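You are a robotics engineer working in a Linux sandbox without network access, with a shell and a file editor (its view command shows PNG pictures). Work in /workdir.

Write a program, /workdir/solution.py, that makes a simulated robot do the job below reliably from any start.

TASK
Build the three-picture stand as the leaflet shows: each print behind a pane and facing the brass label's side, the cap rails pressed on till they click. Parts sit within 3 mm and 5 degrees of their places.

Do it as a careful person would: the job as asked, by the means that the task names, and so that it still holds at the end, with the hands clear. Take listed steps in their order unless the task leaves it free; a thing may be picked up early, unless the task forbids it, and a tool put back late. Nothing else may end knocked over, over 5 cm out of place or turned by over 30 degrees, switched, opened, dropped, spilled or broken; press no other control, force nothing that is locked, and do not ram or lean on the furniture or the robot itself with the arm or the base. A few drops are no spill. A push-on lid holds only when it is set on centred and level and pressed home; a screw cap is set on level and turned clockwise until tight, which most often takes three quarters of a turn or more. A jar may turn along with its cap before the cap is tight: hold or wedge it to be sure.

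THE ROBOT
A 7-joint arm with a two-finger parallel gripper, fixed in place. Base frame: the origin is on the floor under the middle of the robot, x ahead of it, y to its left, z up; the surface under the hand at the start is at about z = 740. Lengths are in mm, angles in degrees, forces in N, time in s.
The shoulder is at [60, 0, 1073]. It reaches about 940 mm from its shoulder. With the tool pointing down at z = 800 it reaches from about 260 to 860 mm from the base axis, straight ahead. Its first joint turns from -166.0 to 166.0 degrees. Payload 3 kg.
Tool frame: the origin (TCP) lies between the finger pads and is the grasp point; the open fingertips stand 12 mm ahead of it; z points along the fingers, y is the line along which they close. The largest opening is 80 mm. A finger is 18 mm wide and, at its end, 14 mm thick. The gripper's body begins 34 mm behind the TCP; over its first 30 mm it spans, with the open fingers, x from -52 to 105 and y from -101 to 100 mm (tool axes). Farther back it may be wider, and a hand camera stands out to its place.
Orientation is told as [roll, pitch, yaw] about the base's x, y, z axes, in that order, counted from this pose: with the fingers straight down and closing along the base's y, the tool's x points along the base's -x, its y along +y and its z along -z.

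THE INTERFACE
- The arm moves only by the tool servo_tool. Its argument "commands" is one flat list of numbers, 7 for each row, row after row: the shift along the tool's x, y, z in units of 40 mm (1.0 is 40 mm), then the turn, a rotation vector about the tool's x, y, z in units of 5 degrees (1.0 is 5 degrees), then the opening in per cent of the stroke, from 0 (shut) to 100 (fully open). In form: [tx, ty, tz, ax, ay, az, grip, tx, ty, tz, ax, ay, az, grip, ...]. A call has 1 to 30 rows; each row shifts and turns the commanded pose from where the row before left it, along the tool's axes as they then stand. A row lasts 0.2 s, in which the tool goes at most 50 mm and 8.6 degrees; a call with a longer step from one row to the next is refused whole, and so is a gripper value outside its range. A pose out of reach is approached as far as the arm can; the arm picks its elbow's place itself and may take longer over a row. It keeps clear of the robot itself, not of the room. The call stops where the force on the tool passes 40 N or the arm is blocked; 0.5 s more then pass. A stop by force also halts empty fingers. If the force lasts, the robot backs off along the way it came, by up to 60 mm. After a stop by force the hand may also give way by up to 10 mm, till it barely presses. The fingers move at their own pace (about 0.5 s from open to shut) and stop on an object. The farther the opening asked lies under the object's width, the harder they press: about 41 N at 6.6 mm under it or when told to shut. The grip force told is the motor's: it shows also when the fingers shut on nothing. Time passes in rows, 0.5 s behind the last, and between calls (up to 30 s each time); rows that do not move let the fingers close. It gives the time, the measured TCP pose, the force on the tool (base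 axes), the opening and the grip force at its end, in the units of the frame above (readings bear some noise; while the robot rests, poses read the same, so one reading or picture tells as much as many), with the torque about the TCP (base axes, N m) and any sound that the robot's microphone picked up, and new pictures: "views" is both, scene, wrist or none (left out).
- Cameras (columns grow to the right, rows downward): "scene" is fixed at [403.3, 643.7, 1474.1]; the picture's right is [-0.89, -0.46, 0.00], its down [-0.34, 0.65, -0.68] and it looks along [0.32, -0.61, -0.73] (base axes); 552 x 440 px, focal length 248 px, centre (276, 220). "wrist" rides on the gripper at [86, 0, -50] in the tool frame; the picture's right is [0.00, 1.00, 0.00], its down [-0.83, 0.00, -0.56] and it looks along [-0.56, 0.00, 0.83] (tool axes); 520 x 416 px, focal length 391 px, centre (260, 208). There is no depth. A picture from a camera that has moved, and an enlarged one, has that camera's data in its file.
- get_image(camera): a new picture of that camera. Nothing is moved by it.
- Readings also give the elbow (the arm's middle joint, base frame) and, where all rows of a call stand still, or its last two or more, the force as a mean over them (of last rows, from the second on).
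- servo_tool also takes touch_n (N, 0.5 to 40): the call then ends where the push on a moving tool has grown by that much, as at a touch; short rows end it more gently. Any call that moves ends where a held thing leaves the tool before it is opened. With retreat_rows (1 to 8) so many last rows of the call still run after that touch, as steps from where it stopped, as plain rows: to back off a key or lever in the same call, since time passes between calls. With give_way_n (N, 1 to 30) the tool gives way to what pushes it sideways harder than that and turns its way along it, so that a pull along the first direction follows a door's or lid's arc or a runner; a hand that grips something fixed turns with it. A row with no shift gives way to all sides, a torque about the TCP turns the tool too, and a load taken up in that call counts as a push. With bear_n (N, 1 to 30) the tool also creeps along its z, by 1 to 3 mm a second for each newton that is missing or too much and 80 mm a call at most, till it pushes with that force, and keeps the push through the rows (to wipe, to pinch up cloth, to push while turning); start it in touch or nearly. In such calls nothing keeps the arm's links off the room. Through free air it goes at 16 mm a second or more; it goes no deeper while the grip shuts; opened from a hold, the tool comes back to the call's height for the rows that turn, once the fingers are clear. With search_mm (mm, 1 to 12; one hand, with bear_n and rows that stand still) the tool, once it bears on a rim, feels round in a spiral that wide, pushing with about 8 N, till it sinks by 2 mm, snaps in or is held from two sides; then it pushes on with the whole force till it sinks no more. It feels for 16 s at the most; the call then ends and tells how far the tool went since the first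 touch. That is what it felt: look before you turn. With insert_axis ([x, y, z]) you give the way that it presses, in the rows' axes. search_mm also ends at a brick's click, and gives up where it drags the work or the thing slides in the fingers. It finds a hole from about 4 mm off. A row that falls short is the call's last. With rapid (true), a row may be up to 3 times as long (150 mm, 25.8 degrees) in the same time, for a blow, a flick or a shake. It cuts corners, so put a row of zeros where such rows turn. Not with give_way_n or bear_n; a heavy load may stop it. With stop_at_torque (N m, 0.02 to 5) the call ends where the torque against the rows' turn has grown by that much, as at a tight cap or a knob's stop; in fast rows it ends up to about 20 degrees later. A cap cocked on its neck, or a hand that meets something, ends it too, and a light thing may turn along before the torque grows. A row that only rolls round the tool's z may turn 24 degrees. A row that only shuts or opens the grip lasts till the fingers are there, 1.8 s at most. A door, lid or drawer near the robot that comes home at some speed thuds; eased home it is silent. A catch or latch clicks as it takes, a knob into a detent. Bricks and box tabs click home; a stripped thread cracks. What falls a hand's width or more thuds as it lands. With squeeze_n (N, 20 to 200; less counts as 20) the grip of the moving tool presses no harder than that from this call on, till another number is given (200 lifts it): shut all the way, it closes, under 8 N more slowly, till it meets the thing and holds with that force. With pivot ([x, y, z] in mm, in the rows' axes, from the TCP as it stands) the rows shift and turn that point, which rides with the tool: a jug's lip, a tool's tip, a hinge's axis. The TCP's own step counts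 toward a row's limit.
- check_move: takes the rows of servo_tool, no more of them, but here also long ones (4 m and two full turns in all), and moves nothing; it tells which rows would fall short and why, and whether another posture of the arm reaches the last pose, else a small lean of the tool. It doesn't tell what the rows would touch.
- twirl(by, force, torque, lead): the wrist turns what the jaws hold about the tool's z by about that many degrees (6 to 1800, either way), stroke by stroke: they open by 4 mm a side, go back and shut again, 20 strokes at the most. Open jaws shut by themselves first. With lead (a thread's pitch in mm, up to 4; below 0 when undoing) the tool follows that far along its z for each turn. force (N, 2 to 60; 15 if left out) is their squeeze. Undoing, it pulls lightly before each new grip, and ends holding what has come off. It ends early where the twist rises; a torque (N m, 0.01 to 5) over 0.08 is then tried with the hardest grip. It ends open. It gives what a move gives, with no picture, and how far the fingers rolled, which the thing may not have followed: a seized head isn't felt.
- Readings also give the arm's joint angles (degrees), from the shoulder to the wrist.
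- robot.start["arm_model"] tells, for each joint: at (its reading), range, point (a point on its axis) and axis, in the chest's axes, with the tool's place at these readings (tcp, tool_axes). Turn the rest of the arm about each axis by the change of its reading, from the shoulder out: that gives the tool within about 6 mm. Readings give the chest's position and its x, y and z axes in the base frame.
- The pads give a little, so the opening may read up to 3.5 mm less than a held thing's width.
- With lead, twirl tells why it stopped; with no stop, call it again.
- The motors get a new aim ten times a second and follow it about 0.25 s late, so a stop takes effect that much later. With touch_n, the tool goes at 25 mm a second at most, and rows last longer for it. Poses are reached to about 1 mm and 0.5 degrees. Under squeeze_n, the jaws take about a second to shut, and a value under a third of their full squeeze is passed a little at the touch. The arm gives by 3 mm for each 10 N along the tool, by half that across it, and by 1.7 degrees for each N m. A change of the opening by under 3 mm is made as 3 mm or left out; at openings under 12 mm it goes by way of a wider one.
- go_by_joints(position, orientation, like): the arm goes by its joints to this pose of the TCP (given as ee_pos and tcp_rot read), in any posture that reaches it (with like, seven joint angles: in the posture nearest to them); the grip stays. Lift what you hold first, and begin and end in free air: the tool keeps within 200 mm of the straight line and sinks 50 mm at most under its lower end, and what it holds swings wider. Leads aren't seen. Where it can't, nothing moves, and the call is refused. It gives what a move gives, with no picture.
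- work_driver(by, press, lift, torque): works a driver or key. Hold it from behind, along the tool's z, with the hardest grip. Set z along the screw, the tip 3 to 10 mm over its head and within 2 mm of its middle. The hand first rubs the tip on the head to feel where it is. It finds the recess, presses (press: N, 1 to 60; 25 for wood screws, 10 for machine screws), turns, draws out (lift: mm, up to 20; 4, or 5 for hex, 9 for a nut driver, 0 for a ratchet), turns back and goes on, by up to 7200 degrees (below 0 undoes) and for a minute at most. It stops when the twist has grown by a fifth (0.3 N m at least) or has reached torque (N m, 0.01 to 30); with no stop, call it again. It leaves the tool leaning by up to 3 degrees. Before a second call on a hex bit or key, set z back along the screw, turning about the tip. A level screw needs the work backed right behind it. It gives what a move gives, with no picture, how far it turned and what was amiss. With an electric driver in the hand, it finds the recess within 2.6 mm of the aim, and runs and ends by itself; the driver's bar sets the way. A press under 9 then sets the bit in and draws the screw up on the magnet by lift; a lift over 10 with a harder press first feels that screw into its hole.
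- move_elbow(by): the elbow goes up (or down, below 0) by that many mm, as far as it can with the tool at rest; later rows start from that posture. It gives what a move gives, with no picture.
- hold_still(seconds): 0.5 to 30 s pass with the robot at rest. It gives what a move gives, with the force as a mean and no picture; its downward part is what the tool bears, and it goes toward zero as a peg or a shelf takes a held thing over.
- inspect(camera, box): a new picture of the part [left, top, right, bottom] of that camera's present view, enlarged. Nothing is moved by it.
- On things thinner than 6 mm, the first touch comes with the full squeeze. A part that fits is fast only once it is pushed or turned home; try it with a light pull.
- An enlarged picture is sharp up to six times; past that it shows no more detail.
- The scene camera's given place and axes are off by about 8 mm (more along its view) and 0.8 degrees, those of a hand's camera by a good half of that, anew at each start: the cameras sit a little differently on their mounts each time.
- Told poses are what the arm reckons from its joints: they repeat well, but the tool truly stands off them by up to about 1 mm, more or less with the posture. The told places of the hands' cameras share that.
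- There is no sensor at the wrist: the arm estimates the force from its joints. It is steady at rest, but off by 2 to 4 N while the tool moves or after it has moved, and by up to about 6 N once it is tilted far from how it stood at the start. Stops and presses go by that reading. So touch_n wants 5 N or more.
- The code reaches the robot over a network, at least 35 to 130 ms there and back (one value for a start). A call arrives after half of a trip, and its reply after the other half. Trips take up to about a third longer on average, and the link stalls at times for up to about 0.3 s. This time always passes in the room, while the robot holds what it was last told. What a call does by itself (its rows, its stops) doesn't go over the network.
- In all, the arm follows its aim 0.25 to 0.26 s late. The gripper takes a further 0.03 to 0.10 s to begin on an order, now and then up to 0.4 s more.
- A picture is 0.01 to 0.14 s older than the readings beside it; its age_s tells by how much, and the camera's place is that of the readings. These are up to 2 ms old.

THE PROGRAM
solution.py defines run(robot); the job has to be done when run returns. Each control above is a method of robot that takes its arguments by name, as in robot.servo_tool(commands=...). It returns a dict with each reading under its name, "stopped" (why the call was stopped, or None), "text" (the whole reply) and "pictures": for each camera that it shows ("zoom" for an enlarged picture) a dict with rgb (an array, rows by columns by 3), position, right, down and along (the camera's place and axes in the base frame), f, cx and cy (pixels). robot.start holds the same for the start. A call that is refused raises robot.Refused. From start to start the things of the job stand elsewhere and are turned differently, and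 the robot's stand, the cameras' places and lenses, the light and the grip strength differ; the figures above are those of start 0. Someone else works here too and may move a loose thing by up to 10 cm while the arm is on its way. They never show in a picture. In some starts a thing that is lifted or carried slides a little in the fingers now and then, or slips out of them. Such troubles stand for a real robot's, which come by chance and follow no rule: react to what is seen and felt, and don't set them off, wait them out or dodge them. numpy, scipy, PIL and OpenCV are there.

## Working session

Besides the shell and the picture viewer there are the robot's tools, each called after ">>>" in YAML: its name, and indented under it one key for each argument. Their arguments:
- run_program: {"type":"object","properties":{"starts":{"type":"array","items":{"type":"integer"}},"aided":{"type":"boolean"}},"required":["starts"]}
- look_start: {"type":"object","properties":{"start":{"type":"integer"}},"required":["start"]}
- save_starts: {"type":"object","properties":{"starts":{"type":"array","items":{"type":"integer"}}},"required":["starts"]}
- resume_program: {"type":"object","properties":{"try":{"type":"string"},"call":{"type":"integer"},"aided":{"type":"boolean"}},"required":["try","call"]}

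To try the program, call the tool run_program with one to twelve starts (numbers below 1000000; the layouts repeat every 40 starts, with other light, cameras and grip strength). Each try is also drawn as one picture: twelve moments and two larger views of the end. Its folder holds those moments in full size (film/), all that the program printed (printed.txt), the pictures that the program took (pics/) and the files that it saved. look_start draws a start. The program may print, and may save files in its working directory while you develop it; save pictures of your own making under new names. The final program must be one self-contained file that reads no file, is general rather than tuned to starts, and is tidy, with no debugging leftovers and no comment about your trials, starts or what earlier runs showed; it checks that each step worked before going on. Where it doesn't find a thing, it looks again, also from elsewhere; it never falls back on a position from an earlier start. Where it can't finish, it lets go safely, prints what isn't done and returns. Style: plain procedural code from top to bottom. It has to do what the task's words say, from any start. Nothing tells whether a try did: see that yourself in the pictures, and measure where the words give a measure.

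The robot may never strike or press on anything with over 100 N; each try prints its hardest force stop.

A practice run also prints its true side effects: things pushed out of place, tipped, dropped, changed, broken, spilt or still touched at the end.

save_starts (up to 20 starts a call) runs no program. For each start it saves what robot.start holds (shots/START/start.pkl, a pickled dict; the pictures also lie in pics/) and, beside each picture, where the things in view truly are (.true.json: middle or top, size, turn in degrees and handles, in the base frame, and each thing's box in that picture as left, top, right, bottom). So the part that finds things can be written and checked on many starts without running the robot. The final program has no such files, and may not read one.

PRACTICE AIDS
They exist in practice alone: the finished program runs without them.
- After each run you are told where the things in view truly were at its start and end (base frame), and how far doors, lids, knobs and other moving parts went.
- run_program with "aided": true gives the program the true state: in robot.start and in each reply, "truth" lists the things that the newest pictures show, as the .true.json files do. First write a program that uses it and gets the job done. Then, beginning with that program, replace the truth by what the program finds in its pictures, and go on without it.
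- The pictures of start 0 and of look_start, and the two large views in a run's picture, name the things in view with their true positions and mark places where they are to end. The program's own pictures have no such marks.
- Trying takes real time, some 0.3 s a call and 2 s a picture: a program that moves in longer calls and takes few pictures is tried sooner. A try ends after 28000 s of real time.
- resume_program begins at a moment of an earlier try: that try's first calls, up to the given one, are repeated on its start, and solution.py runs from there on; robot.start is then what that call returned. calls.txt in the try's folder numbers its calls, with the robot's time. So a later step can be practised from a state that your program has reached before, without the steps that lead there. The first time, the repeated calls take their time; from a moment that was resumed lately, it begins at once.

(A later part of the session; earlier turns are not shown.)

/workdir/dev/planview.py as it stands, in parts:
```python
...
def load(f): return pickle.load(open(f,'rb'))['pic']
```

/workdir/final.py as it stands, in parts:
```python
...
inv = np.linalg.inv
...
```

```bash
cd /workdir; cat src/a_base.py src/b_find.py
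```

```text
"""Build the three-picture stand: frames, prints, panes, cap rails, pillars.

Places are given in the board's frame, whose origin is on the felt under the middle of the
plinth: u runs along the plinth, v away from the label's side, z up. Poses are 4 x 4 matrices.
"""
from itertools import product
from types import SimpleNamespace

import cv2
import numpy as np
from scipy import ndimage
from scipy.optimize import least_squares
from scipy.spatial.transform import Rotation

inv = np.linalg.inv
state = SimpleNamespace()

# The job board and its parts, in mm.
FELT_Z = 749
SLOTS = (-102, 0, 102)
PRINT_COLOURS = ('red', 'blue', 'yellow')       # slot by slot, as the leaflet shows them
HOLES = (-170, 170)
ROWS = (-165, -55, 55)                          # v of the holders, nearest first
PILLAR_ROWS = (-75, 25)
HOLDER_TOP, PLINTH_TOP, SOCKET_FLOOR, SOCKET_DEPTH = 20, 30, 16, 14
GROOVE_V, GROOVE_FLOOR = 2.2, 33
POST_TOP, TENON_TOP, SHEET_TOP, CAP_TOP, PILLAR_TOP = 126, 134, 133, 141, 139
LABEL_EDGES = np.array([[[-43, -35.3, 31], [43, -35.3, 31]], [[-43, -18.7, 31], [43, -18.7, 31]],
                        [[-45.3, -34, 31], [-45.3, -20, 31]], [[45.3, -34, 31], [45.3, -20, 31]]])
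# The parts: the u of their holders, the height at which they are held, the width that the shut fingers
# read, the opening round them, the tool's height for carrying them, the steps (u, v) in which their place
# is felt for, and their shape as boxes (middle, size) from the middle of the underside.
FRAME = SimpleNamespace(name='frame', u=265, held_at=90, width=12.7, opening=38, carry=255, nudge=(1.3, 0.8),
                        shape=[((-39.5, 0, 55), (13, 18, 110)), ((39.5, 0, 55), (13, 18, 110))])
PRINT = SimpleNamespace(name='print', u=-265, held_at=70, width=1.5, opening=26, carry=240, nudge=(1.3, 0.7),
                        shape=[((0, 0, 50), (74, 2, 100))])
PANE = SimpleNamespace(name='pane', u=-375, held_at=70, width=1.5, opening=26, carry=240, nudge=(1.3, 0.7),
                       shape=[((0, 0, 50), (74, 2, 100)), ((0, 0, 50), (70.4, 2, 100))])
CAP = SimpleNamespace(name='cap rail', held_at=14, width=17.3, opening=32, carry=185, nudge=(1.3, 0.8),
                      shape=[((0, 0, 7.5), (92, 18, 15))])
PILLAR = SimpleNamespace(name='pillar', u=375, held_at=90.5, width=11.3, opening=38, carry=260, nudge=(1.5, 1.3),
                         shape=[((0, 0, 58), (12, 1, 82))])
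# What stands fixed on the felt: u, v, half the length and half the width of the plinth and the holders.
FIXTURES = [(0, 0, 186, 44)] + [(part.u, v, 30, 18) for part in (FRAME, PRINT, PANE) for v in ROWS]

# The robot.
FINGERTIP = 12
TRAVEL_Z = 170
LONGEST_STRETCH = 708
TRIES = 4
NUDGES = sorted(((i, j) for i in range(-3, 4) for j in range(-2, 3) if i * i + 2 * j * j < 10),
                key=lambda n: 1.2 * n[0] ** 2 + n[1] ** 2)


class Unfinished(Exception):
    """A step can't be done."""


# ---------------------------------------------------------------- poses

def pose(x=0.0, y=0.0, z=0.0, rx=0.0, ry=0.0, rz=0.0):
    T = np.eye(4)
    T[:3, :3] = Rotation.from_euler('xyz', [rx, ry, rz], degrees=True).as_matrix()
    T[:3, 3] = x, y, z
    return T


def at(T, points):
    return np.asarray(points, float) @ T[:3, :3].T + T[:3, 3]


def yaw_of(T):
    return np.degrees(np.arctan2(T[1, 0], T[0, 0]))


def turn_between(A, B):
    return Rotation.from_matrix(A[:3, :3].T @ B[:3, :3]).as_rotvec(degrees=True)


def hand(u, v, z, turn=0.0, lean=0.0):
    """Tool pointing down. Unturned, it closes along v with its camera toward +u; lean tips it to look ahead."""
    return pose(u, v, z, 0, lean, turn) @ pose(rx=180)


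def viewing(u, v, z, distance, turn=0.0, lean=0.0):
    """Tool pose that puts a point in the middle of the wrist picture."""
    return hand(u, v, z, turn, lean) @ pose(0.56 * distance - 86, 0, 50 - 0.83 * distance)


def tool():
    return inv(state.board) @ pose(*state.reply['ee_pos'], *state.reply['tcp_rot']) @ pose(ry=180)


def aimed():
    return inv(state.board) @ state.aim


def stretch(T):
    """Distance from the shoulder to the wrist that a tool pose needs."""
    shoulder = at(inv(state.board @ T), [60, 0, 1073])
    return np.hypot(shoulder[2] + 207, np.hypot(shoulder[0], shoulder[1]) - 88)


# ---------------------------------------------------------------- moving

def send(rows, **options):
    for i in range(0, len(rows), 30):
        commands = [float(x) for row in rows[i:i + 30] for x in (*row, state.grip)]
        state.reply = state.robot.servo_tool(commands=commands, views='none', **options)
        state.clicked |= any(sound in state.reply['text'] for sound in ('snap', 'click'))
        if state.reply['stopped']:
            return False
    return True


def rest():
    send([np.zeros(6)] * 2)


def go(*goals, step=40.0, **options):
    """Move through the poses in straight lines; tell whether the last one was reached."""
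    way = [aimed(), *goals]
    rows = []
    for A, B in zip(way, way[1:]):
        shift, turn = at(inv(A), B[:3, 3]), turn_between(A, B)
        n = int(max(1, np.ceil(np.linalg.norm(shift) / step), np.ceil(np.linalg.norm(turn) / 8)))
        rows += [np.r_[Rotation.from_rotvec(-turn * i / n, degrees=True).apply(shift) / 40, turn / 5] / n
                 for i in range(n)]
    arrived = send(rows, **options)
    aim = way[-1]
    if not arrived and 'as much as was asked' in state.reply['stopped']:
        line = way[-1][:3, 3] - way[-2][:3, 3]
        aim = pose(*line * ((tool() - aim)[:3, 3] @ line) / (line @ line)) @ aim
    elif not arrived:
        aim = tool()
    state.aim = state.board @ aim
    return arrived


def settle(goal):
    """Take out what is left of the servo's error."""
    for _ in range(4):
        miss = (tool() - goal)[:3, 3]
        if abs(turn_between(tool(), goal)).max() > 0.45:
            state.aim = state.board @ tool()
        elif abs(miss[:2]).max() > 0.55 or abs(miss[2]) > 1.2:
            state.aim = state.board @ pose(*0.7 * miss) @ goal
        else:
            break
        go(goal)


def feel_down(goal, force=7):
    """Go down to a pose or to a touch; give the height that is left above it."""
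    go(goal, step=4, touch_n=force)
    return tool()[2, 3] - goal[2, 3]


def travel(goal, height=TRAVEL_Z):
    """Rise to a height that clears everything, cross over and come down to the pose."""
    here = aimed()
    if np.hypot(*(goal - here)[:2, 3]) < 10 and abs(turn_between(here, goal)).max() < 10:
        return go(goal)
    way = [pose(z=max(0, height - T[2, 3])) @ T for T in (here, goal)]
    if stretch(way[0]) > LONGEST_STRETCH - 10 and here[2, 3] < height - 40:
        inward = inv(state.board)[:2, 3] - here[:2, 3]
        way[:1] = pose(z=40) @ here, pose(*25 * inward / np.linalg.norm(inward)) @ way[0]
    return go(*way, goal)


def grip(opening):
    state.grip = opening / 0.8
    rest()
    return state.reply['gripper_width']


def holding():
    return state.grip == 0 and state.reply['gripper_width'] > 0.6


# ---------------------------------------------------------------- pictures

def look(around=None):
    """A wrist picture with the camera's pose; enlarged to the points `around` if they are given."""
    rest()
    camera = tool() @ state.mount
    if around is None:
        return dict(state.robot.get_image(camera='wrist')['pictures']['wrist'], pose=camera)
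    whole = dict(state.robot.start['pictures']['wrist'], pose=camera)
    full = np.array(whole['rgb'].shape[1::-1])
    seen = pixels(whole, around).reshape(-1, 2)
    low, high = seen.min(0) - 25, seen.max(0) + 25
    size = full * np.clip(((high - low) / full).max(), 1 / 6, 1)
    low = np.clip((low + high - size) / 2, 0, full - size)
    box = [int(round(x)) for x in (*low, *(low + size))]
    return dict(state.robot.inspect(camera='wrist', box=box)['pictures']['zoom'], pose=camera)


def pixels(pic, points):
    p = at(inv(pic['pose']), points)
    return p[..., :2] / np.maximum(p[..., 2:], 1e-3) * pic['f'] + [pic['cx'] - 0.5, pic['cy'] - 0.5]


def rays(pic, spots):
    q = (np.asarray(spots, float) - [pic['cx'] - 0.5, pic['cy'] - 0.5]) / pic['f']
    return np.concatenate([q, np.ones_like(q[..., :1])], -1) @ pic['pose'][:3, :3].T


def logs(pic):
    return np.log(np.asarray(pic['rgb'], np.float32) + 8)


def sample(image, spots):
    spots = np.asarray(spots, np.float32)
    return cv2.remap(image, spots[..., 0], spots[..., 1], cv2.INTER_LINEAR,
                     borderMode=cv2.BORDER_CONSTANT, borderValue=[np.nan] * 4)


def plan(pic, image, T, xs, ys):
    """The image as it lies on the x-y plane of the pose T."""
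    x, y = np.meshgrid(xs, ys)
    return sample(image, pixels(pic, at(T, np.stack([x, y, 0 * x], -1))))


def peak(scores):
    return np.unravel_index(np.argmax(scores), scores.shape)


def edges_seen(pic, T, boxes, outline=False):
    """The edges of the boxes at pose T that the camera sees, or only those on their outline."""
    eye = at(inv(T), pic['pose'][:3, 3])
    edges = []
    for middle, size in boxes:
        half = np.diag(size) / 2
        for i, j, k in ((0, 1, 2), (1, 2, 0), (2, 0, 1)):
            for a, b in ((-1, -1), (-1, 1), (1, -1), (1, 1)):
                faces = int(a * (eye - middle)[i] > half[i, i]) + int(b * (eye - middle)[j] > half[j, j])
                if size[k] > 12 and (faces == 1 or faces == 2 and not outline):
                    edges.append([middle + a * half[i] + b * half[j] + c * half[k] for c in (-0.9, 0.9)])
    return np.array(edges)


def match_edges(pic, T, edges, reach, above=-1.0):
    """Shift and turn a part by up to reach = (x, y, yaw) till its edges lie on edges of the picture.

    Gives its pose and how well the edges show, from 0 to 1. Points under the height `above` are hidden.
    """
    along = np.linspace(0, 1, 14)[:, None, None]
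    points = (edges[:, 0] + along * (edges[:, 1] - edges[:, 0])).reshape(-1, 3)
    run = np.tile(np.diff(pixels(pic, at(T, edges)), axis=1)[:, 0], (len(along), 1))
    shown = at(T, points)[:, 2] > above
    points, run = points[shown], run[shown] / np.linalg.norm(run[shown], axis=1, keepdims=True)
    per_mm = pic['f'] / np.linalg.norm(T[:3, 3] - pic['pose'][:3, 3])
    image, reach = logs(pic), np.array(reach, float)
    for step in (1.5, 0.5, 0.15):
        blur = max(1.0, 0.6 * step * per_mm)
        gx, gy = (ndimage.gaussian_filter(image, (blur, blur, 0), order=o) * 2.5 * blur
                  for o in ((0, 1, 0), (1, 0, 0)))
        xs, ys, yaws = (step * np.arange(-n, n + 1) for n in np.round(reach / step))
        shifts = np.array([(x, y, 0) for x in xs for y in ys])
        best = []
        for yaw in yaws:
            spots = pixels(pic, at(T, at(pose(rz=yaw), points) + shifts[:, None]))
            x, y = sample(gx, spots), sample(gy, spots)
            across = np.linalg.norm(x * run[:, 1:] - y * run[:, :1], axis=2)
            contrast = np.nan_to_num(across - np.linalg.norm(x * run[:, :1] + y * run[:, 1:], axis=2))
            scores = (contrast / (abs(contrast) + 0.3)).mean(1)
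            best.append((scores.max(), yaw, *shifts[scores.argmax()]))
        score, yaw, x, y, _ = max(best)
        T, reach = T @ pose(x, y, rz=yaw), np.minimum(reach, 1.2 * step)
    return T, score


# ---------------------------------------------------------------- the board and the plinth

def find_board():
    """Rough pose of the board in the base frame, from its blue felt in the scene picture."""
    pic = state.robot.get_image(camera='scene')['pictures']['scene']
    pic['pose'] = pose(*pic['position'])
    pic['pose'][:3, :3] = Rotation.from_matrix(np.array([pic['right'], pic['down'], pic['along']]).T).as_matrix()
    colour = logs(pic)
    blue = np.clip(colour[..., 2] - colour[..., 0], -0.4, 0.15)
    grid = np.arange(-1300, 1300, 5.0)

    def best_at(yaw):
        view = np.nan_to_num(plan(pic, blue, pose(z=FELT_Z, rz=yaw), grid, grid), nan=-0.15)
        long, short = cv2.blur(view, (165, 5)), cv2.blur(view, (5, 59))
        sides = [np.roll(long, 28 * k, 0) - np.roll(long, 34 * k, 0) for k in (-1, 1)]
        sides += [np.roll(short, 81 * k, 1) - np.roll(short, 87 * k, 1) for k in (-1, 1)]
        scores = (np.mean(sides, 0) + np.min(sides, 0)) / 2 + 0.3 * np.minimum(cv2.blur(view, (165, 59)), 0)
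        i, j = peak(scores)
        return scores[i, j], yaw, grid[j], grid[i]

    rough = max(best_at(yaw) for yaw in range(0, 180, 3))[1]
    _, yaw, x, y = max(best_at(yaw) for yaw in rough + np.arange(-2, 2.1, 0.5))
    return pose(rz=yaw) @ pose(x, y, FELT_Z, rz=0 if y > 0 else 180) @ pose(y=55)


def brassy(pic):
    colour = logs(pic)
    return colour[..., 1] - 0.7 * colour[..., 2]


def find_label(pic, reach):
    """The plinth's pose by its brass label, and how much the label stands out."""
    image = brassy(pic)
    us, vs = np.arange(-52.0 - reach, 53 + reach), np.arange(-15.0 - reach, 16 + reach)
    best = []
    for yaw in range(-4, 5):
        view = plan(pic, image, pose(0, -27, 31, rz=yaw), us, vs)
        view = np.nan_to_num(view, nan=np.median(image))
        label, both = (cv2.boxFilter(view, -1, size, normalize=False) for size in ((89, 15), (101, 27)))
        scores = (label / (89 * 15) - (both - label) / (101 * 27 - 89 * 15))[15:-15, 52:-52]
        i, j = peak(scores)
        best.append((scores[i, j], yaw, us[52 + j], vs[15 + i]))
    score, yaw, u, v = max(best)
    return pose(0, -27, rz=yaw) @ pose(u, v + 27), score


def trace_edge(image, a, b, bright, reach):
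    """Two pixels on the straight edge near the line a-b whose bright side faces the pixel `bright`."""
    normal = np.array([a[1] - b[1], b[0] - a[0]]) / np.linalg.norm(b - a)
    normal *= np.sign((bright - a) @ normal)
    along = np.linspace(0, 1, int(np.clip(np.linalg.norm(b - a), 6, 60)))
    across = np.arange(-reach - 3, reach + 3.01, 0.25)
    strip = sample(image, a + along[:, None, None] * (b - a) + across[:, None] * normal)
    inside = np.isfinite(strip).all(1)
    if inside.sum() < 5:
        return None
    along = along[inside]
    rise = 4 * ndimage.gaussian_filter1d(strip[inside], 3.0, axis=1, order=1, mode='nearest')
    w = np.linspace(-0.5, 0.5, len(along))
    rows, columns = np.arange(len(along))[:, None], np.arange(12, len(across) - 12)
    tilts = np.arange(-reach, reach + 0.01, 0.5)

    def slanted(middles, tilt):
        return np.clip(np.rint(middles + 4 * tilt * w[:, None]).astype(int), 0, len(across) - 1)

    scores = np.array([rise[rows, slanted(columns, tilt)].mean(0) for tilt in tilts])
    i, j = peak(scores)
    if scores[i, j] < 0.05:
        return None
    near = slanted(columns[j] + np.arange(-6, 7), tilts[i])
    crest = np.maximum(rise[rows, near] - 0.5 * rise[rows, near].max(1, keepdims=True), 0) + 1e-9
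    offsets = (crest * across[near]).sum(1) / crest.sum(1)
    weights = strength = np.minimum(crest.max(1), np.median(crest.max(1)))
    for _ in range(4):
        line = np.polyfit(w, offsets, 1, w=weights)
        weights = strength / (1 + ((offsets - np.polyval(line, w)) / 0.4) ** 2)
    ends = np.array([[-0.35], [0.35]])
    return a + np.interp(ends, w, along) * (b - a) + np.polyval(line, ends) * normal


def find_hole(pic, T):
    """The pixel in the middle of the pillar hole near the pose T."""
    grid = np.arange(-12, 12.01, 0.25)
    view = plan(pic, logs(pic).mean(2), T, grid, grid)
    if not np.isfinite(view).all():
        return None
    radius = np.hypot(*np.meshgrid(grid[20:-20], grid[20:-20]))
    rim, bore = (radius > 5) & (radius < 6.5), (radius > 2.5) & (radius < 4)
    scores = cv2.filter2D(view, -1, np.float32(rim / rim.sum() - bore / bore.sum()))[28:-28, 28:-28]
    if scores.max() < 0.4:
        return None
    i, j = ndimage.center_of_mass(np.maximum(scores - 0.9 * scores.max(), 0))
    return pixels(pic, at(T, [j / 4 - 5, i / 4 - 5, 0]))


def plinth_marks(pic, T, reach):
    """The label's edges and the pillar holes, each with the pixels where the picture shows it."""
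    image, middle = brassy(pic), pixels(pic, at(T, [0, -27, 31]))
    edges = [(edge, trace_edge(image, *pixels(pic, at(T, edge)), middle, reach)) for edge in LABEL_EDGES]
    holes = [([u, 0, PLINTH_TOP], find_hole(pic, T @ pose(u, 0, PLINTH_TOP))) for u in HOLES]
    return [[(mark, seen) for mark, seen in marks if seen is not None] for marks in (edges, holes)]


def mark_misses(pic, T, marks):
    """By how many mm the marks of a plinth at the pose T miss their pixels."""
    eye, misses = pic['pose'][:3, 3], [np.zeros(0)]
    for edge, seen in marks[0]:
        a, b = at(T, edge) - eye
        normal = np.cross(a, b) / np.linalg.norm(np.cross(a, b))
        misses.append(rays(pic, seen) @ normal * ((a + b) / 2 @ pic['pose'][:3, 2]))
    for hole, seen in marks[1]:
        ray, offset = rays(pic, seen), at(T, hole) - eye
        misses.append((ray * offset[2] / ray[2] - offset)[:2])
    return np.concatenate(misses)


def measure_plinth():
    """Find the plinth; views from several sides give both its pose and the wrist camera's true mount."""
    for u, distance in ((0, 380), (0, 300), (-80, 400), (80, 400)):
        travel(viewing(u, 0, 31, distance, -90))
        T, score = find_label(look(), 60)
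        if score < 0.15:
            state.board = find_board()
            continue
        state.board = state.board @ T
        pics = []
        for view in ((0, 0, 31, 380, -90), (0, -15, 31, 230, -150), (0, -15, 31, 230, -90, -15),
                     (0, -15, 31, 230, 35), (90, -10, 31, 230), (0, -15, 31, 300), (-90, -10, 31, 230),
                     (0, -15, 31, 230, 0, -25)):
            travel(viewing(*view))
            pics.append(look())
        marks = [plinth_marks(pic, find_label(pic, 25)[0], 4) for pic in pics]

        def fitted(x):
            return [dict(pic, pose=pic['pose'] @ pose(*x[:6])) for pic in pics], pose(*x[6:9], rz=x[9])

        def misses(x):
            moved, plinth = fitted(x)
            return np.concatenate([x[:3] / 30, x[3:6] / 3] + [mark_misses(p, plinth, m) for p, m in zip(moved, marks)])

        fit = least_squares(misses, np.zeros(10), loss='soft_l1', f_scale=0.3)
        moved, plinth = fitted(fit.x)
        marks = [plinth_marks(pic, plinth, 2.5) for pic in moved]
        fit = least_squares(misses, fit.x, loss='soft_l1', f_scale=0.3)
        if len(fit.fun) > 50 and np.percentile(abs(fit.fun), 80) < 0.6:
            state.mount = state.mount @ pose(*fit.x[:6])
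            state.board = state.board @ fitted(fit.x)[1]
            return
    raise Unfinished('the plinth was not found')


# ---------------------------------------------------------------- finding the parts

def off_felt(pic):
    """From 0 where the picture shows the board's felt to 1 where it shows something else."""
    colour = ndimage.gaussian_filter(logs(pic), (0.7, 0.7, 0))
    tones = np.dstack([colour[..., 2] - colour[..., 0], colour[..., 1]])
    board = plan(pic, tones, np.eye(4), np.arange(-420, 420, 3.0), np.arange(-210, 100, 3.0)).reshape(-1, 2)
    board = board[np.isfinite(board[:, 0])]
    blue, light = np.median(board[board[:, 0] >= np.median(board[:, 0])], 0)
    return np.clip(np.maximum((blue - tones[..., 0] - 0.3) / 0.2, (tones[..., 1] - light - 0.9) / 0.3), 0, 1)


def spot_caps(pic):
    """Rough poses of the cap rails that lie on the felt in the picture, the plainest first."""
    image, grid = np.float32(off_felt(pic)), np.arange(-440, 440, 2.0)
    x, y = np.meshgrid(grid, grid)
    found = []
    for yaw in range(0, 180, 5):
        T = pose(z=10, rz=yaw)
        view = plan(pic, image, T, grid, grid)
        solid, bare = np.nan_to_num(view, nan=0), 1 - np.nan_to_num(view, nan=1)
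        thirds = [np.roll(cv2.blur(solid, (15, 7)), 14 * k, 1) for k in (-1, 0, 1)]
        sides = [np.roll(cv2.blur(bare, (43, 3)), 11 * k, 0) for k in (-1, 1)]
        ends = [np.roll(cv2.blur(bare, (3, 7)), 29 * k, 1) for k in (-1, 1)]
        scores = np.min(thirds, 0) * (np.sum(sides, 0) + 0.5 * np.sum(ends, 0)) / 3
        u, v, _ = np.moveaxis(at(T, np.stack([x, y, 0 * x], -1)), -1, 0)
        scores *= (abs(u) < 400) & (v > -215) & (v < 105) & ((abs(u) > 190) | (abs(v) > 48))
        tops = (scores > 0.55) & (scores == ndimage.maximum_filter(scores, 15))
        found += [(score, yaw, *place) for score, *place in zip(scores[tops], u[tops], v[tops])]
    caps = []
    for _, yaw, u, v in sorted(found, reverse=True):
        if all(np.hypot(u - T[0, 3], v - T[1, 3]) > 30 for T in caps):
            caps.append(pose(u, v, rz=(yaw + 135) % 180 - 135))
    return caps


def match_cap(pic, T, reach):
    return match_edges(pic, T, edges_seen(pic, T, CAP.shape, outline=True), (reach, 6, 6))


def find_caps(near):
    """Poses of the cap rails in the first view that shows any, those nearest to u = near first."""
    views = [(u, -145, 15, 330) for u in sorted((-130, 0, 130), key=lambda u: abs(u - near))]
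    for view in views + [(u, -100, 15, 380, -90) for u in (0, -220, 220)]:
        travel(viewing(*view))
        pic = look()
        caps = [T for T, score in (match_cap(pic, T, 8) for T in spot_caps(pic)) if score > 0.47]
        if caps:
            return sorted(caps, key=lambda T: abs(T[0, 3] - near))
    raise Unfinished('no cap rail was found')


def find_in_holder(part, v):
    """The u of the part that stands in a holder, and the picture that shows it."""
    u = part.u
    for view in ((250, -90, 10), (290, -70, 15), (290, -110, 20)):
        travel(viewing(u, v, 60, *view))
        pic = look([[u + x, v, z] for x in (-70, 70) for z in (HOLDER_TOP, 115)])
        edges = edges_seen(pic, pose(u, v), part.shape)
        T, score = match_edges(pic, pose(u, v), edges, (6 if part is PILLAR else 30, 4.5, 1.5), HOLDER_TOP + 2)
        if score > 0.3:
            return T[0, 3], pic
    raise Unfinished(f'no {part.name} was found in its holder')


def flower_colour(pic, u, v):
    """The colour of the flower on the print that stands at u, v."""
    face = plan(pic, logs(pic), pose(u, v - 1, rx=90), np.arange(-34.0, 35), np.arange(30.0, 97)).reshape(-1, 3)
    face = face[np.isfinite(face[:, 0])]
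    light = face.sum(1)
    red, green, blue = (face - np.median(face[light >= np.percentile(light, 60)], 0)).T
    shares = dict(red=np.mean(red - green > 0.5), blue=np.mean(blue - red > 0.4) - np.mean((blue - red > 0.4) & (green > blue)),
                  yellow=np.mean((red - blue > 0.6) & (abs(red - green) < 0.45) & (red > green)))
    colour = max(shares, key=shares.get)
    return colour if shares[colour] > 0.04 else None
```

```bash
cd /workdir; cat src/c_job.py; cat dev/hooks.py; cat dev/x.py
```

```text
# ---------------------------------------------------------------- handling

def take(part, G):
    """Come along the fingers to the pose G, grip and lift a little; tell whether the part is held."""
    before = G @ pose(z=-45)
    state.grip = part.opening / 0.8
    if not travel(before):
        return False
    settle(before)
    if go(G, step=5, touch_n=8):
        settle(G)
        if abs(grip(0) - part.width) < 1.2 and go(pose(z=25) @ G, step=10) and holding():
            return True
    grip(part.opening)
    go(before)
    return False


def lower(G, start):
    """Lower the held part from `start` above the pose G; give the height above G at which it stops."""
    above = pose(z=start) @ G
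    go(pose(z=(above - aimed())[2, 3]) @ aimed(), above, step=20)
    settle(above)
    return feel_down(pose(z=-3) @ G) - 3


def seat(part, G, depth):
    """Carry the held part to the pose G, where it is `depth` inside its place; tell whether it went in."""
    if not (travel(pose(z=depth + 30) @ G, part.carry) and holding()):
        return False
    inside = np.clip(depth / 2, 4, 25)
    left = lower(G, depth + 30)
    if left < inside:
        return holding()
    # A part that has slid in the fingers stops early too; the height of the rim tells by how much.
    rim = max(depth, left, lower(pose(y=np.copysign(5, G[1, 3])) @ G, max(left, depth) + 20))
    for nudge in np.multiply(NUDGES, part.nudge):
        if not holding():
            break
        if lower(pose(*nudge) @ G, rim + 4) < rim - depth + inside:
            return holding()
    return False


def let_go(part):
    grip(part.opening)
    go(aimed() @ pose(z=-45))


def move_part(part, source, target, depth):
    """Take a part at one pose and seat it at another; tell whether it is there, still in the fingers.

    A part that doesn't go in is put back, and the plinth is measured anew.
    """
    if not take(part, source):
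        return False
    if seat(part, target, depth):
        return True
    if holding():
        if not seat(part, source, 0 if part is CAP else SOCKET_DEPTH) and holding():
            raise Unfinished(f'the {part.name} goes neither into its place nor back')
        let_go(part)
        measure_plinth()
    return False


def check_height(part, u, top):
    """Feel with shut fingertips that a part stands in its place; on a sheet they only come near."""
    G = hand(u, 0, top + FINGERTIP, yaw_of(aimed()))
    travel(pose(z=35) @ G)
    grip(0)
    if holding():
        raise Unfinished(f'the {part.name} stayed in the fingers')
    press = -2 if part in (PRINT, PANE) else 5.5
    left = feel_down(pose(z=-press) @ G, 12)
    go(pose(z=25) @ G)
    if abs(left - max(press, 0)) > 3:
        raise Unfinished(f'the {part.name} does not stand in its place')


# ---------------------------------------------------------------- the steps

def stand_frame(v, slot):
    """The frame is held across its left post, so that its weight can't turn it in the fingers."""
    for _ in range(TRIES):
        u, _ = find_in_holder(FRAME, v)
        source, target = hand(u - 39.5, v, FRAME.held_at, -90), hand(slot - 39.5, 0, FRAME.held_at + SOCKET_FLOOR, -90)
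        if move_part(FRAME, source, target, SOCKET_DEPTH):
            let_go(FRAME)
            return check_height(FRAME, slot + 39.5, TENON_TOP)
    raise Unfinished('the frame could not be brought into its slot')


def leaning_grip(sheet, u, v):
    """Shift, height and lean of the deepest grip that reaches a far sheet with the gripper's body clear."""
    grips = []
    for shift in (0, 9, 18, 27):
        for lean in range(10, 56 if sheet is PANE else 31, 5):
            sin, cos = np.sin(np.radians(lean)), np.cos(np.radians(lean))
            z = max(sheet.held_at + 1, 100 - (31 - (37 - shift) * sin) / cos, HOLDER_TOP + 5.5 + 105 * sin - 34 * cos)
            grips.append((max(stretch(hand(u + shift, v, z, 0, lean)), LONGEST_STRETCH), z, lean, shift))
    _, z, lean, shift = min(g for g in grips if g[1] < 93)
    return shift, z, lean


def bring_nearer(sheet, u, v):
    """Move a sheet that only a leaning hand reaches to the nearest holder of its column."""
    shift, z, lean = leaning_grip(sheet, u, v)
    source, target = hand(u + shift, v, z, 0, lean), hand(sheet.u + shift, ROWS[0], z, 0, lean)
    if not take(sheet, source):
        return False
    go(pose(0, -10, 170 - z) @ source)
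    if not (holding() and go(pose(z=170 - z) @ target) and seat(sheet, target, HOLDER_TOP)):
        if holding():
            raise Unfinished(f'the {sheet.name} does not go into the near holder')
        return False
    let_go(sheet)
    return True


def slide_in_sheet(sheet, v, slot=None):
    """A print goes down its colour's rear groove; a pane is let go in the front groove just over the print."""
    for _ in range(TRIES + 1):
        u, pic = find_in_holder(sheet, v)
        if sheet is PRINT:
            colour = flower_colour(pic, u, v)
            if colour is None:
                continue
            slot = SLOTS[PRINT_COLOURS.index(colour)]
        if stretch(hand(u, v, 130)) > LONGEST_STRETCH - 3:
            v = ROWS[0] if bring_nearer(sheet, u, v) else v
            continue
        target = (hand(slot, GROOVE_V, GROOVE_FLOOR + sheet.held_at) if sheet is PRINT else
                  hand(slot, -GROOVE_V, SHEET_TOP + FINGERTIP + 6))
        if move_part(sheet, hand(u, v, sheet.held_at), target, POST_TOP + sheet.held_at - target[2, 3]):
            let_go(sheet)
            return check_height(sheet, slot, SHEET_TOP)
    raise Unfinished(f'the {sheet.name} could not be brought into its groove')


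def cap_grip(T):
    return hand(T[0, 3], T[1, 3], CAP.held_at, (yaw_of(T) + 135) % 180 - 135)


def area(T, x, y):
    """Points all over the rectangle that reaches x and y to either side of the pose T."""
    return at(T, [(a, b, 0) for a in np.linspace(-x, x, 13) for b in np.linspace(-y, y, 21)])


def overlap(points, T, x, y):
    return (abs(at(inv(T), points)[:, :2]) < (x, y)).all(1).any()


def blocked(points, caps):
    return (any(overlap(points, pose(u, v), x, y) for u, v, x, y in FIXTURES) or
            any(overlap(points, T, 46, 9) for T in caps))


def hand_fits(G, caps):
    """Whether the gripper at the pose G stays clear of the frames, and its fingers of all that lies around."""
    body = np.vstack([area(G, 33, 102), area(G @ pose(27), 80, 30)])
    return not (overlap(body, np.eye(4), 155, 14) or blocked(area(G, 11, CAP.opening / 2 + 16), caps))


def pushes(T, goal):
    """Ways to push a cap rail toward a goal, the best first: where the fingertips start and where they end."""
    du, dv, _ = goal - T[:3, 3]
    for turn, along in product((0, 15, -15, 30, -30), (0, 20, -20, 35, -35)):
        line = pose(*at(T, [along, 0, 0]), rz=np.degrees(np.arctan2(dv, du)) + turn)
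        for start in at(line, [[-back, 0, 0] for back in range(0, 120, 2)]):
            if not overlap(area(pose(*start), 18, 13), T, 46, 9):
                yield start, at(line, [30, 0, 0])
                break
    # Where the fingers don't fit behind it, it is slid along to the plinth's end.
    for side in np.copysign(1, T[0, 3]) * np.array([1, -1]):
        u, v, _ = at(T, [-66 * side, 0, 0])
        yield [u, min(v, -56), 0], [115 * side, min(v, -56), 0]


def push_clear(T, caps):
    """Push a cap rail that the hand can't take toward a free spot of the felt, with shut fingertips."""
    def room(spot):
        return min([110] + [np.linalg.norm(spot - C[:3, 3]) for C in caps]) - 0.3 * np.linalg.norm(spot - T[:3, 3])

    state.grip = 0
    for tips in pushes(T, max(([u, -165, 0] for u in range(-140, 141, 20)), key=room)):
        start, end = (hand(u, v, 4.5, -90, 12) @ pose(z=-FINGERTIP) for u, v, _ in tips)
        if not blocked(area(pose(*tips[0]), 16, 11), [T, *caps]) and travel(pose(z=35) @ start):
            settle(pose(z=35) @ start)
            down = feel_down(start) < 4
            if down:
                go(end, step=5, touch_n=12)
            go(pose(z=35) @ aimed())
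            if down:
                return
    raise Unfinished('the fingers find no room beside the cap rail')


def press_cap(slot):
    """Press the cap rail till it clicks: first in the fingers, then with the fingertips on it."""
    go(pose(z=-20) @ aimed(), step=2, touch_n=30)
    let_go(CAP)
    for u in (slot, slot - 30, slot + 30):
        if state.clicked:
            break
        G = hand(u, 0, CAP_TOP + FINGERTIP)
        travel(pose(z=15) @ G)
        grip(0)
        go(pose(z=-22) @ G, step=2, touch_n=34)
        go(pose(z=15) @ G)
    if not state.clicked:
        raise Unfinished('the cap rail did not click')


def close_frame(slot):
    for _ in range(2 * TRIES):
        T, *others = find_caps(1.25 * slot)
        if not hand_fits(cap_grip(T), others):
            push_clear(T, others)
            continue
        state.grip = CAP.opening / 0.8
        travel(pose(z=45) @ cap_grip(T))
        near, score = match_cap(look(), T, 15)
        if score < 0.42 or np.linalg.norm((near - T)[:2, 3]) > 8:
            continue
        state.clicked = False
        if move_part(CAP, cap_grip(near), hand(slot, 0, POST_TOP + CAP.held_at), TENON_TOP - POST_TOP):
            press_cap(slot)
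            return check_height(CAP, slot, CAP_TOP)
    raise Unfinished('the cap rail could not be brought onto its frame')


def stand_pillar(v, hole):
    """The pillar is let go with its pin part way in, so that the gripper's body stays above the cap rails."""
    depth = 8.5
    for _ in range(TRIES):
        u, _ = find_in_holder(PILLAR, v)
        if move_part(PILLAR, hand(u, v, PILLAR.held_at), hand(hole, 0, PLINTH_TOP - depth + PILLAR.held_at), depth):
            let_go(PILLAR)
            return check_height(PILLAR, hole, PILLAR_TOP)
    raise Unfinished('the pillar could not be brought into its hole')


def withdraw():
    """Put down what is still in the fingers and lift the hand clear."""
    if holding():
        travel(hand(0, -150, 255, yaw_of(aimed())), 255)
        feel_down(hand(0, -150, FINGERTIP + 2, yaw_of(aimed())))
        let_go(CAP)
    travel(hand(0, -150, 255, -45))


def run(robot):
    state.robot, state.reply, state.grip, state.clicked = robot, robot.start, 100, False
    state.board, state.mount = np.eye(4), pose(86, 0, -50, -34.15, 0, 90)
    state.aim = tool()
    to_do = ['frames', 'prints', 'panes', 'cap rails', 'pillars']
    try:
        state.board = find_board()
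        measure_plinth()
        for v, slot in zip(ROWS, SLOTS[::-1]):
            stand_frame(v, slot)
        to_do.remove('frames')
        for v in ROWS:
            slide_in_sheet(PRINT, v)
        to_do.remove('prints')
        for v, slot in zip(ROWS, SLOTS):
            slide_in_sheet(PANE, v, slot)
        to_do.remove('panes')
        for slot in SLOTS:
            close_frame(slot)
        to_do.remove('cap rails')
        for v, hole in zip(PILLAR_ROWS, HOLES):
            stand_pillar(v, hole)
        print('The stand is built.')
    except (Unfinished, robot.Refused) as trouble:
        print(f'Stopped: {trouble}. Not done: {", ".join(to_do)}.')
    withdraw()


# ======== dev hooks
import pickle, time
np.set_printoptions(suppress=True, linewidth=200, precision=1)
_log = open('log.txt', 'w'); _n = [0]; _truth = [None]; _tag = ['']; _notes = []; _calls = [0]
def numbers(T): return np.r_[T[:3, 3], Rotation.from_matrix(T[:3, :3]).as_euler('xyz', degrees=True)]
def log(*a): print(f"[{state.reply['t']:.0f} #{_calls[0]}]", *a, file=_log, flush=True)
def _fmt(x):
    if isinstance(x, np.ndarray) and x.shape == (4, 4): return str(numbers(x @ pose(rx=180) if x[2, 2] < 0 else x))
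    if isinstance(x, SimpleNamespace): return x.name
    if isinstance(x, dict): return 'pic'
    if isinstance(x, np.ndarray) and x.size > 8: return 'arr'
    if isinstance(x, (tuple, list)): return '(' + ', '.join(map(_fmt, x)) + ')'
    if isinstance(x, (float, np.floating)): return f'{x:.2f}'
    return str(x)
def _things():
    T = _truth[0]['things'] if isinstance(_truth[0], dict) else _truth[0]
    return [(t['name'], np.r_[at(inv(state.board), t['centre']), (t['yaw']-yaw_of(state.board)+135) % 180-135, t.get('tilt', 0)]) for t in T or [] if 'centre' in t and 'yaw' in t]
class _Robot:
    def __init__(s, r): s.r = r; s.start = r.start; s.Refused = r.Refused
    def __getattr__(s, name):
        def call(**kw):
            r = getattr(s.r, name)(**kw); _calls[0] += 1
            if r.get('pictures'): _truth[0] = r.get('truth')
            if name == 'servo_tool':
                extra = [l[:90] for l in r['text'].split('\n') if not l.startswith(('t:', 'ee_pos', 'tcp_rot', 'wrist_force', 'moment', 'gripper_w', 'finger_f', 'joint', 'elbow', 'chest', 'mean force', 'stops so far'))]
                extra = [e for e in extra if 'as much as was asked' not in e]
                if extra:
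                    log('      !!', extra)
                    if not all('snap' in e for e in extra): _notes.append(f"t{r['t']:.0f} {_tag[0]} {[e[:60] for e in extra]}")
                    if 'left the tool' in r['text']:
                        state.reply = r; _notes.append(f"   LOST at {_fmt(tool())}")
            return r
        return call
_look = look
def look(around=None):
    pic = _look(around); _n[0] += 1
    if DUMP: pickle.dump(dict(pic=pic, mount=state.mount, board=state.board, tool=tool(), truth=_truth[0]), open(f'd{_n[0]:03d}_{_tag[0]}.pkl', 'wb'))
    return pic
def _wrap(name):
    f = globals()[name]
    def g(*a, **k):
        if name in ('measure_plinth', 'stand_frame', 'slide_in_sheet', 'close_frame', 'stand_pillar'): _tag[0] = name.split('_')[-1]; log('>>', name, *map(_fmt, a))
        r = f(*a, **k)
        more = ''
        if name in ('take', 'lower', 'grip', 'feel_down', 'press_cap', 'push_clear'): more = f"tool {_fmt(tool())} F {state.board[:3, :3].T @ state.reply['wrist_force']} w {state.reply['gripper_width']}"
        if name == 'match_edges' and _truth[0]:
            n, t = min(_things(), key=lambda t: np.linalg.norm(t[1][:2] - r[0][:2, 3])); more = f'd{_n[0]:03d} truth {n} {t}'
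        if name == 'measure_plinth': more = f'{_fmt(state.board)} mount {_fmt(inv(pose(86, 0, -50, -34.15, 0, 90)) @ state.mount)}'
        if name == 'match_edges': a = a[1:2]
        if name != 'feel_down' or a[1:]: log('  ', name, *map(_fmt, a), '->', _fmt(r), more)
        if name in ('take', 'seat', 'bring_nearer') and not r or name == 'push_clear' or name == 'lower' and r > 3: _notes.append(f"t{state.reply['t']:.0f} {_tag[0]} {name} {_fmt(r)}")
        return r
    globals()[name] = g
for _name in 'feel_down measure_plinth stand_frame slide_in_sheet close_frame stand_pillar take lower seat match_edges flower_colour check_height press_cap push_clear bring_nearer'.split(): _wrap(_name)
_run = run
def run(robot):
    _run(_Robot(robot))
    if _notes: print(*_notes[:14], sep='\n')
DUMP = True
_find_board = find_board
def find_board():
    B = _find_board()
    if LEAFLET and _calls[0] < 3:
        pic = dict(state.robot.start['pictures']['scene']); pic['pose'] = pose(*pic['position'])
        pic['pose'][:3, :3] = np.array([pic['right'], pic['down'], pic['along']]).T
        p = pixels(pic, at(B, [(u, v, z) for u in (-220, 220) for v in (140, 330) for z in (0, 200)]))
        lo, hi = np.clip(p.min(0), 0, [500, 400]), np.clip(p.max(0), 40, [552, 440])
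        z = state.robot.inspect(camera='scene', box=[int(x) for x in (*lo, *hi)])['pictures']['zoom']
        cv2.imwrite('leaflet.png', np.asarray(z['rgb'])[..., ::-1])
    return B
LEAFLET = False
def caps_now():
    look(); return near_truth('cap')
def show(t): return f'({t[0]:.0f},{t[1]:.0f},{t[3]:.0f}' + (f' z{t[2]:.0f} TILT{t[4]:.0f})' if t[4] > 5 or t[2] > 9.5 else ')')
def run(robot):
    resume(robot, CAL); _tag[0] = 'x'
    rng = np.random.default_rng(SEED)
    for s, spot in ((-1, (-320, -110)), (1, (320, -130))):
        T = find_caps(130 * s)[0]; take(CAP, cap_grip(T)); G = hand(spot[0], spot[1], 14, 0) if s < 0 else hand(-320, 0, 14, 0); travel(pose(z=30) @ G, 185); feel_down(G); let_go(CAP)
    T = find_caps(0)[0]
    for n in range(N):
        # carry to a start, then shove toward the plinth
        th = rng.choice([0, 0, 0, 0, 10, -10, 18, -18]); u = rng.uniform(-140, 140); gap = rng.choice([0, 0, 5, 12, 18, 22, 26])
        if not take(CAP, cap_grip(T)): print('take failed'); return
        G = hand(u, -125, 14, th); travel(pose(z=30) @ G, 45); feel_down(G); let_go(CAP)
        ext = 46 * abs(np.sin(np.radians(th))) + 9
        dv = -44 - gap - ext + 125
        S = hand(u, -125, 14.5, th - 90 if abs(th) < 30 else -90) 
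        S = pose(0, -28 if abs(th) < 30 else -45) @ S
        state.grip = 50 if abs(th) < 30 else 0
        if abs(th) >= 20: S = pose(0, -8) @ S
        travel(pose(z=35) @ S, 60); feel_down(S); go(pose(0, dv + (10 if abs(th) < 20 else 16)) @ S, step=5, touch_n=8); go(pose(0, -5, 40) @ aimed())
        out = []; last = 0
        for k in range(8):
            T, *others = find_caps(0)
            out.append(show(min(near_truth('cap'), key=lambda t: np.linalg.norm(t[:2] - T[:2, 3]))))
            if hand_fits(cap_grip(T), others): break
            push_clear(T, others)
        print(*out)
        if not hand_fits(cap_grip(T), others): break
    print(*[x for x in _notes if 'push_clear' not in x][:6], sep='\n')
SEED, N = 1, 16
```

```bash
cd /workdir; ls runs/039_start26 runs/039_start26/film | head -40; sed -n 275,300p runs/039_start26/calls.txt | cut -c1-260; cat dev/res.py; cat dev/cal.py; cat runs/039_start26/printed.txt | tail -20
```

```text
runs/039_start26:
calls.txt
d001_x.pkl
d002_x.pkl
d003_x.pkl
d004_x.pkl
d005_x.pkl
d006_x.pkl
d007_x.pkl
d008_x.pkl
d009_x.pkl
d010_x.pkl
d011_x.pkl
d012_x.pkl
d013_x.pkl
d014_x.pkl
d015_x.pkl
d016_x.pkl
d017_x.pkl
d018_x.pkl
d019_x.pkl
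d020_x.pkl
d021_x.pkl
d022_x.pkl
d023_x.pkl
d024_x.pkl
d025_x.pkl
d026_x.pkl
d027_x.pkl
d028_x.pkl
d029_x.pkl
d030_x.pkl
d031_x.pkl
d032_x.pkl
d033_x.pkl
d034_x.pkl
d035_x.pkl
d036_x.pkl
d037_x.pkl
d038_x.pkl
275 445.1 s servo_tool
276 446.3 s servo_tool
277 447.4 s servo_tool
278 449.5 s servo_tool
279 450.7 s servo_tool
280 451.9 s servo_tool
281 452.8 s servo_tool
282 454.5 s servo_tool
283 457.6 s servo_tool
284 458.8 s servo_tool
285 459.8 s servo_tool
286 463.1 s servo_tool
287 464.1 s servo_tool
288 464.1 s get_image
289 466.5 s servo_tool
290 467.4 s servo_tool
291 467.5 s get_image
292 472.2 s servo_tool
293 475.6 s servo_tool
294 476.3 s servo_tool
295 477.1 s servo_tool
296 479.4 s servo_tool
297 486.0 s servo_tool
298 491.0 s servo_tool
299 491.8 s servo_tool
300 495.6 s servo_tool


def resume(robot, dump):
    robot = _Robot(robot)
    state.robot, state.reply, state.clicked = robot, dict(robot.start), False
    state.board, state.mount = np.array(dump[0]), np.array(dump[1])
    state.aim = state.board @ tool()
    state.grip = 0 if state.reply['finger_force'] > 10 else state.reply['gripper_width'] / 0.8
    if 'wrist' not in robot.start['pictures']: robot.start['pictures'] = robot.get_image(camera='wrist')['pictures']
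def near_truth(name):
    return [t for n, t in _things() if name in n]

CAL = ([[0.7072730049483722, 0.7069405183403342, 0.0, 387.0171309087311], [-0.7069405183403343, 0.7072730049483721, 0.0, 506.58059228046596], [0.0, 0.0, 1.0000000000000002, 748.7018571673332], [0.0, 0.0, 0.0, 1.0]], [[0.00560802117288155, -0.8233628360488936, -0.5674876124745347, 83.64859928171872], [0.9999604859524988, 0.0007029837488427828, 0.00886184785989275, -1.4481492134726195], [-0.006897581617315894, -0.5675148861724881, 0.8233342439984267, -48.618973831651246], [0.0, 0.0, 0.0, 1.0]])
(126,-66,-0) (-320,0,-0)
(-138,-74,-5 z9 TILT90) (87,-66,2 z9 TILT90) (84,-70,-2 z9 TILT90) (89,-68,-0 z9 TILT90) (87,-63,-3 z9 TILT90) (-319,-109,-0)
(-22,-57,1) (0,-58,-1) (-0,-58,-0) (188,-64,-0) (2,-58,1) (183,-111,-8)
(-25,-74,-0) (-175,-74,-0) (-165,-122,12)
(-123,-73,-12) (-142,-109,-41) (-160,-158,-25)
(-0,-90,19) (8,-141,6)
(68,-82,16) (82,-117,43)
Traceback (most recent call last):
  File "solution.py", line 892, in run
    push_clear(T, others)
    ~~~~~~~~~~^^^^^^^^^^^
  File "solution.py", line 824, in g
    r = f(*a, **k)
  File "solution.py", line 697, in push_clear
    raise Unfinished('the fingers find no room beside the cap rail')
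<run_path>.Unfinished: the fingers find no room beside the cap rail
```

```bash
cd /workdir; python3 - <<'E'
import pickle, cv2, numpy as np
ims=[]
for n in (8,10,11):
    d=pickle.load(open(f'runs/039_start26/d{n:03d}_x.pkl','rb'))
    ims.append(np.asarray(d['pic']['rgb'])[...,::-1])
    T=d['truth']['things'] if isinstance(d['truth'],dict) else d['truth']
    B=np.linalg.inv(d['board'])
    print(n,[(t['name'][:12], np.round(B[:3,:3]@t['centre']+B[:3,3]).tolist(), round(t.get('tilt',0))) for t in T if 'centre' in t and ('frame' in t['name'] or 'cap' in t['name'] or 'plinth' in t['name'])])
cv2.imwrite('/tmp/a.png',np.hstack(ims))
E
```

```text
8 [('grooved gilt', [-102.0, 0.0, 75.0], 0), ('grooved gilt', [-0.0, 0.0, 75.0], 0), ('cap rail', [-320.0, -110.0, 7.0], 0), ('cap rail', [-320.0, 0.0, 7.0], 0), ('walnut plint', [-0.0, 0.0, 15.0], 0)]
10 [('grooved gilt', [-100.0, -0.0, 75.0], 0), ('grooved gilt', [5.0, 0.0, 81.0], 9), ('cap rail', [-320.0, -110.0, 7.0], 0), ('cap rail', [174.0, -64.0, 7.0], 0), ('cap rail', [-138.0, -74.0, 9.0], 90), ('walnut plint', [3.0, 0.0, 15.0], 0)]
11 [('grooved gilt', [-100.0, -0.0, 75.0], 0), ('grooved gilt', [5.0, 0.0, 81.0], 9), ('grooved gilt', [107.0, 0.0, 82.0], 9), ('cap rail', [-320.0, -110.0, 7.0], 0), ('cap rail', [188.0, -65.0, 7.0], 0), ('cap rail', [87.0, -66.0, 9.0], 90), ('walnut plint', [3.0, 0.0, 15.0], 0)]
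```

View /tmp/a.png

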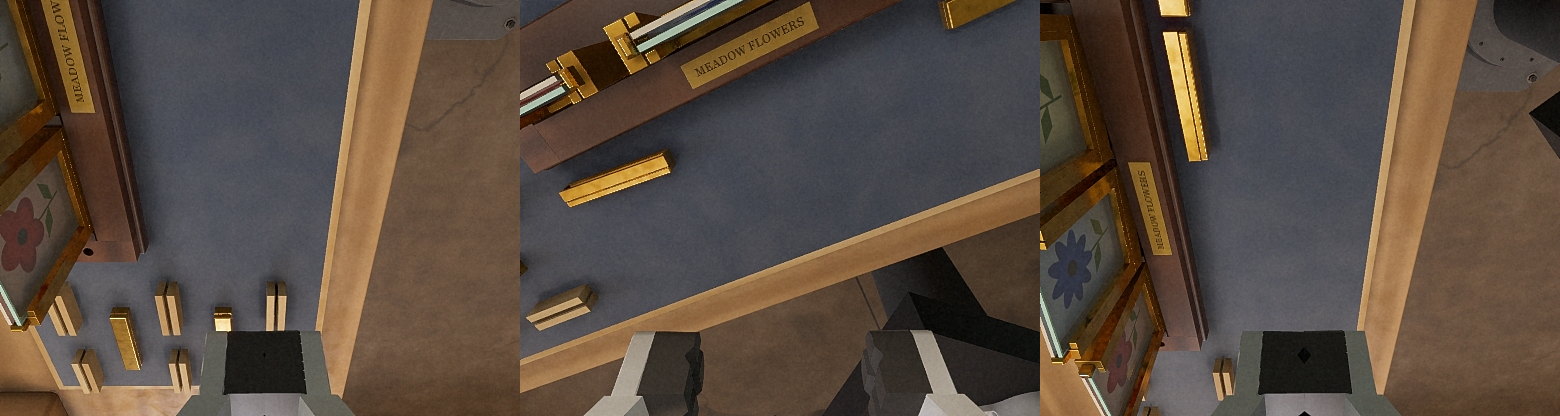

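```bash
cd /workdir; python3 - <<'E'
import pickle, cv2, numpy as np
from scipy.spatial.transform import Rotation as R
np.set_printoptions(suppress=True,precision=1)
for n in range(5,14):
    d=pickle.load(open(f'runs/039_start26/d{n:03d}_x.pkl','rb'))
    T=d['tool']@np.diag([1,-1,-1,1])
    print(n,T[:3,3],R.from_matrix(T[:3,:3]).as_euler('xyz',degrees=True))
E
grep -n '!!' runs/039_start26/log.txt | cut -c1-200; sed -n 275,300p runs/039_start26/calls.txt | head -3; head -5 runs/039_start26/calls.txt
```

```text
5 [ -31.3 -145.4  238.8] [-0.   0.1 -0.1]
6 [ 228.5 -145.7  238.7] [ 0.   0.1 -0. ]
7 [  99.2 -146.1  239. ] [-0.  -0.2  0.1]
8 [ -31.5 -145.7  238.6] [-0.  -0.2  0.1]
9 [ 52.   39.2 254.2] [-0.2 -5.7 65.7]
10 [ -0.2 -78.9 239.9] [-0.2 -5.7 65.7]
11 [ 100.8 -143.4  237.2] [-0.   0.3  0.1]
12 [ 100.9 -144.6  238.8] [-0.2  0.3  0.2]
13 [ 100.8 -144.4  238.9] [-0.2  0.1  0.3]
49:[447 #72]       !! ['stopped in row 8: the force on the tool passed its limit at 56 N (the readings are from af']
50:[453 #76]       !! ['stopped in row 5: the force on the tool passed its limit at 46 N (the readings are from af']
54:[467 #86]       !! ['stopped in row 16: the force on the tool passed its limit at 53 N (the readings are from a']
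258:[1063 #425]       !! ['out of reach, approached as far as the arm can: row 6 (row 6: joint 1 at its end (1 is at ']
259:[1065 #426]       !! ['out of reach, approached as far as the arm can: row 1 (row 1: joint 1 at its end (1 is at ']
260:[1066 #427]       !! ['out of reach, approached as far as the arm can: row 1 (row 1: joint 1 at its end (1 is at ']
261:[1067 #428]       !! ['out of reach, approached as far as the arm can: row 1 (row 1: joint 1 at its end (1 is at ']
262:[1067 #429]       !! ['out of reach, approached as far as the arm can: row 1 (row 1: joint 1 at its end (1 is at ']
275 445.1 s servo_tool
276 446.3 s servo_tool
277 447.4 s servo_tool
1 0.0 s get_image
2 1.6 s inspect
3 5.1 s servo_tool
4 6.8 s servo_tool
5 6.9 s get_image
```

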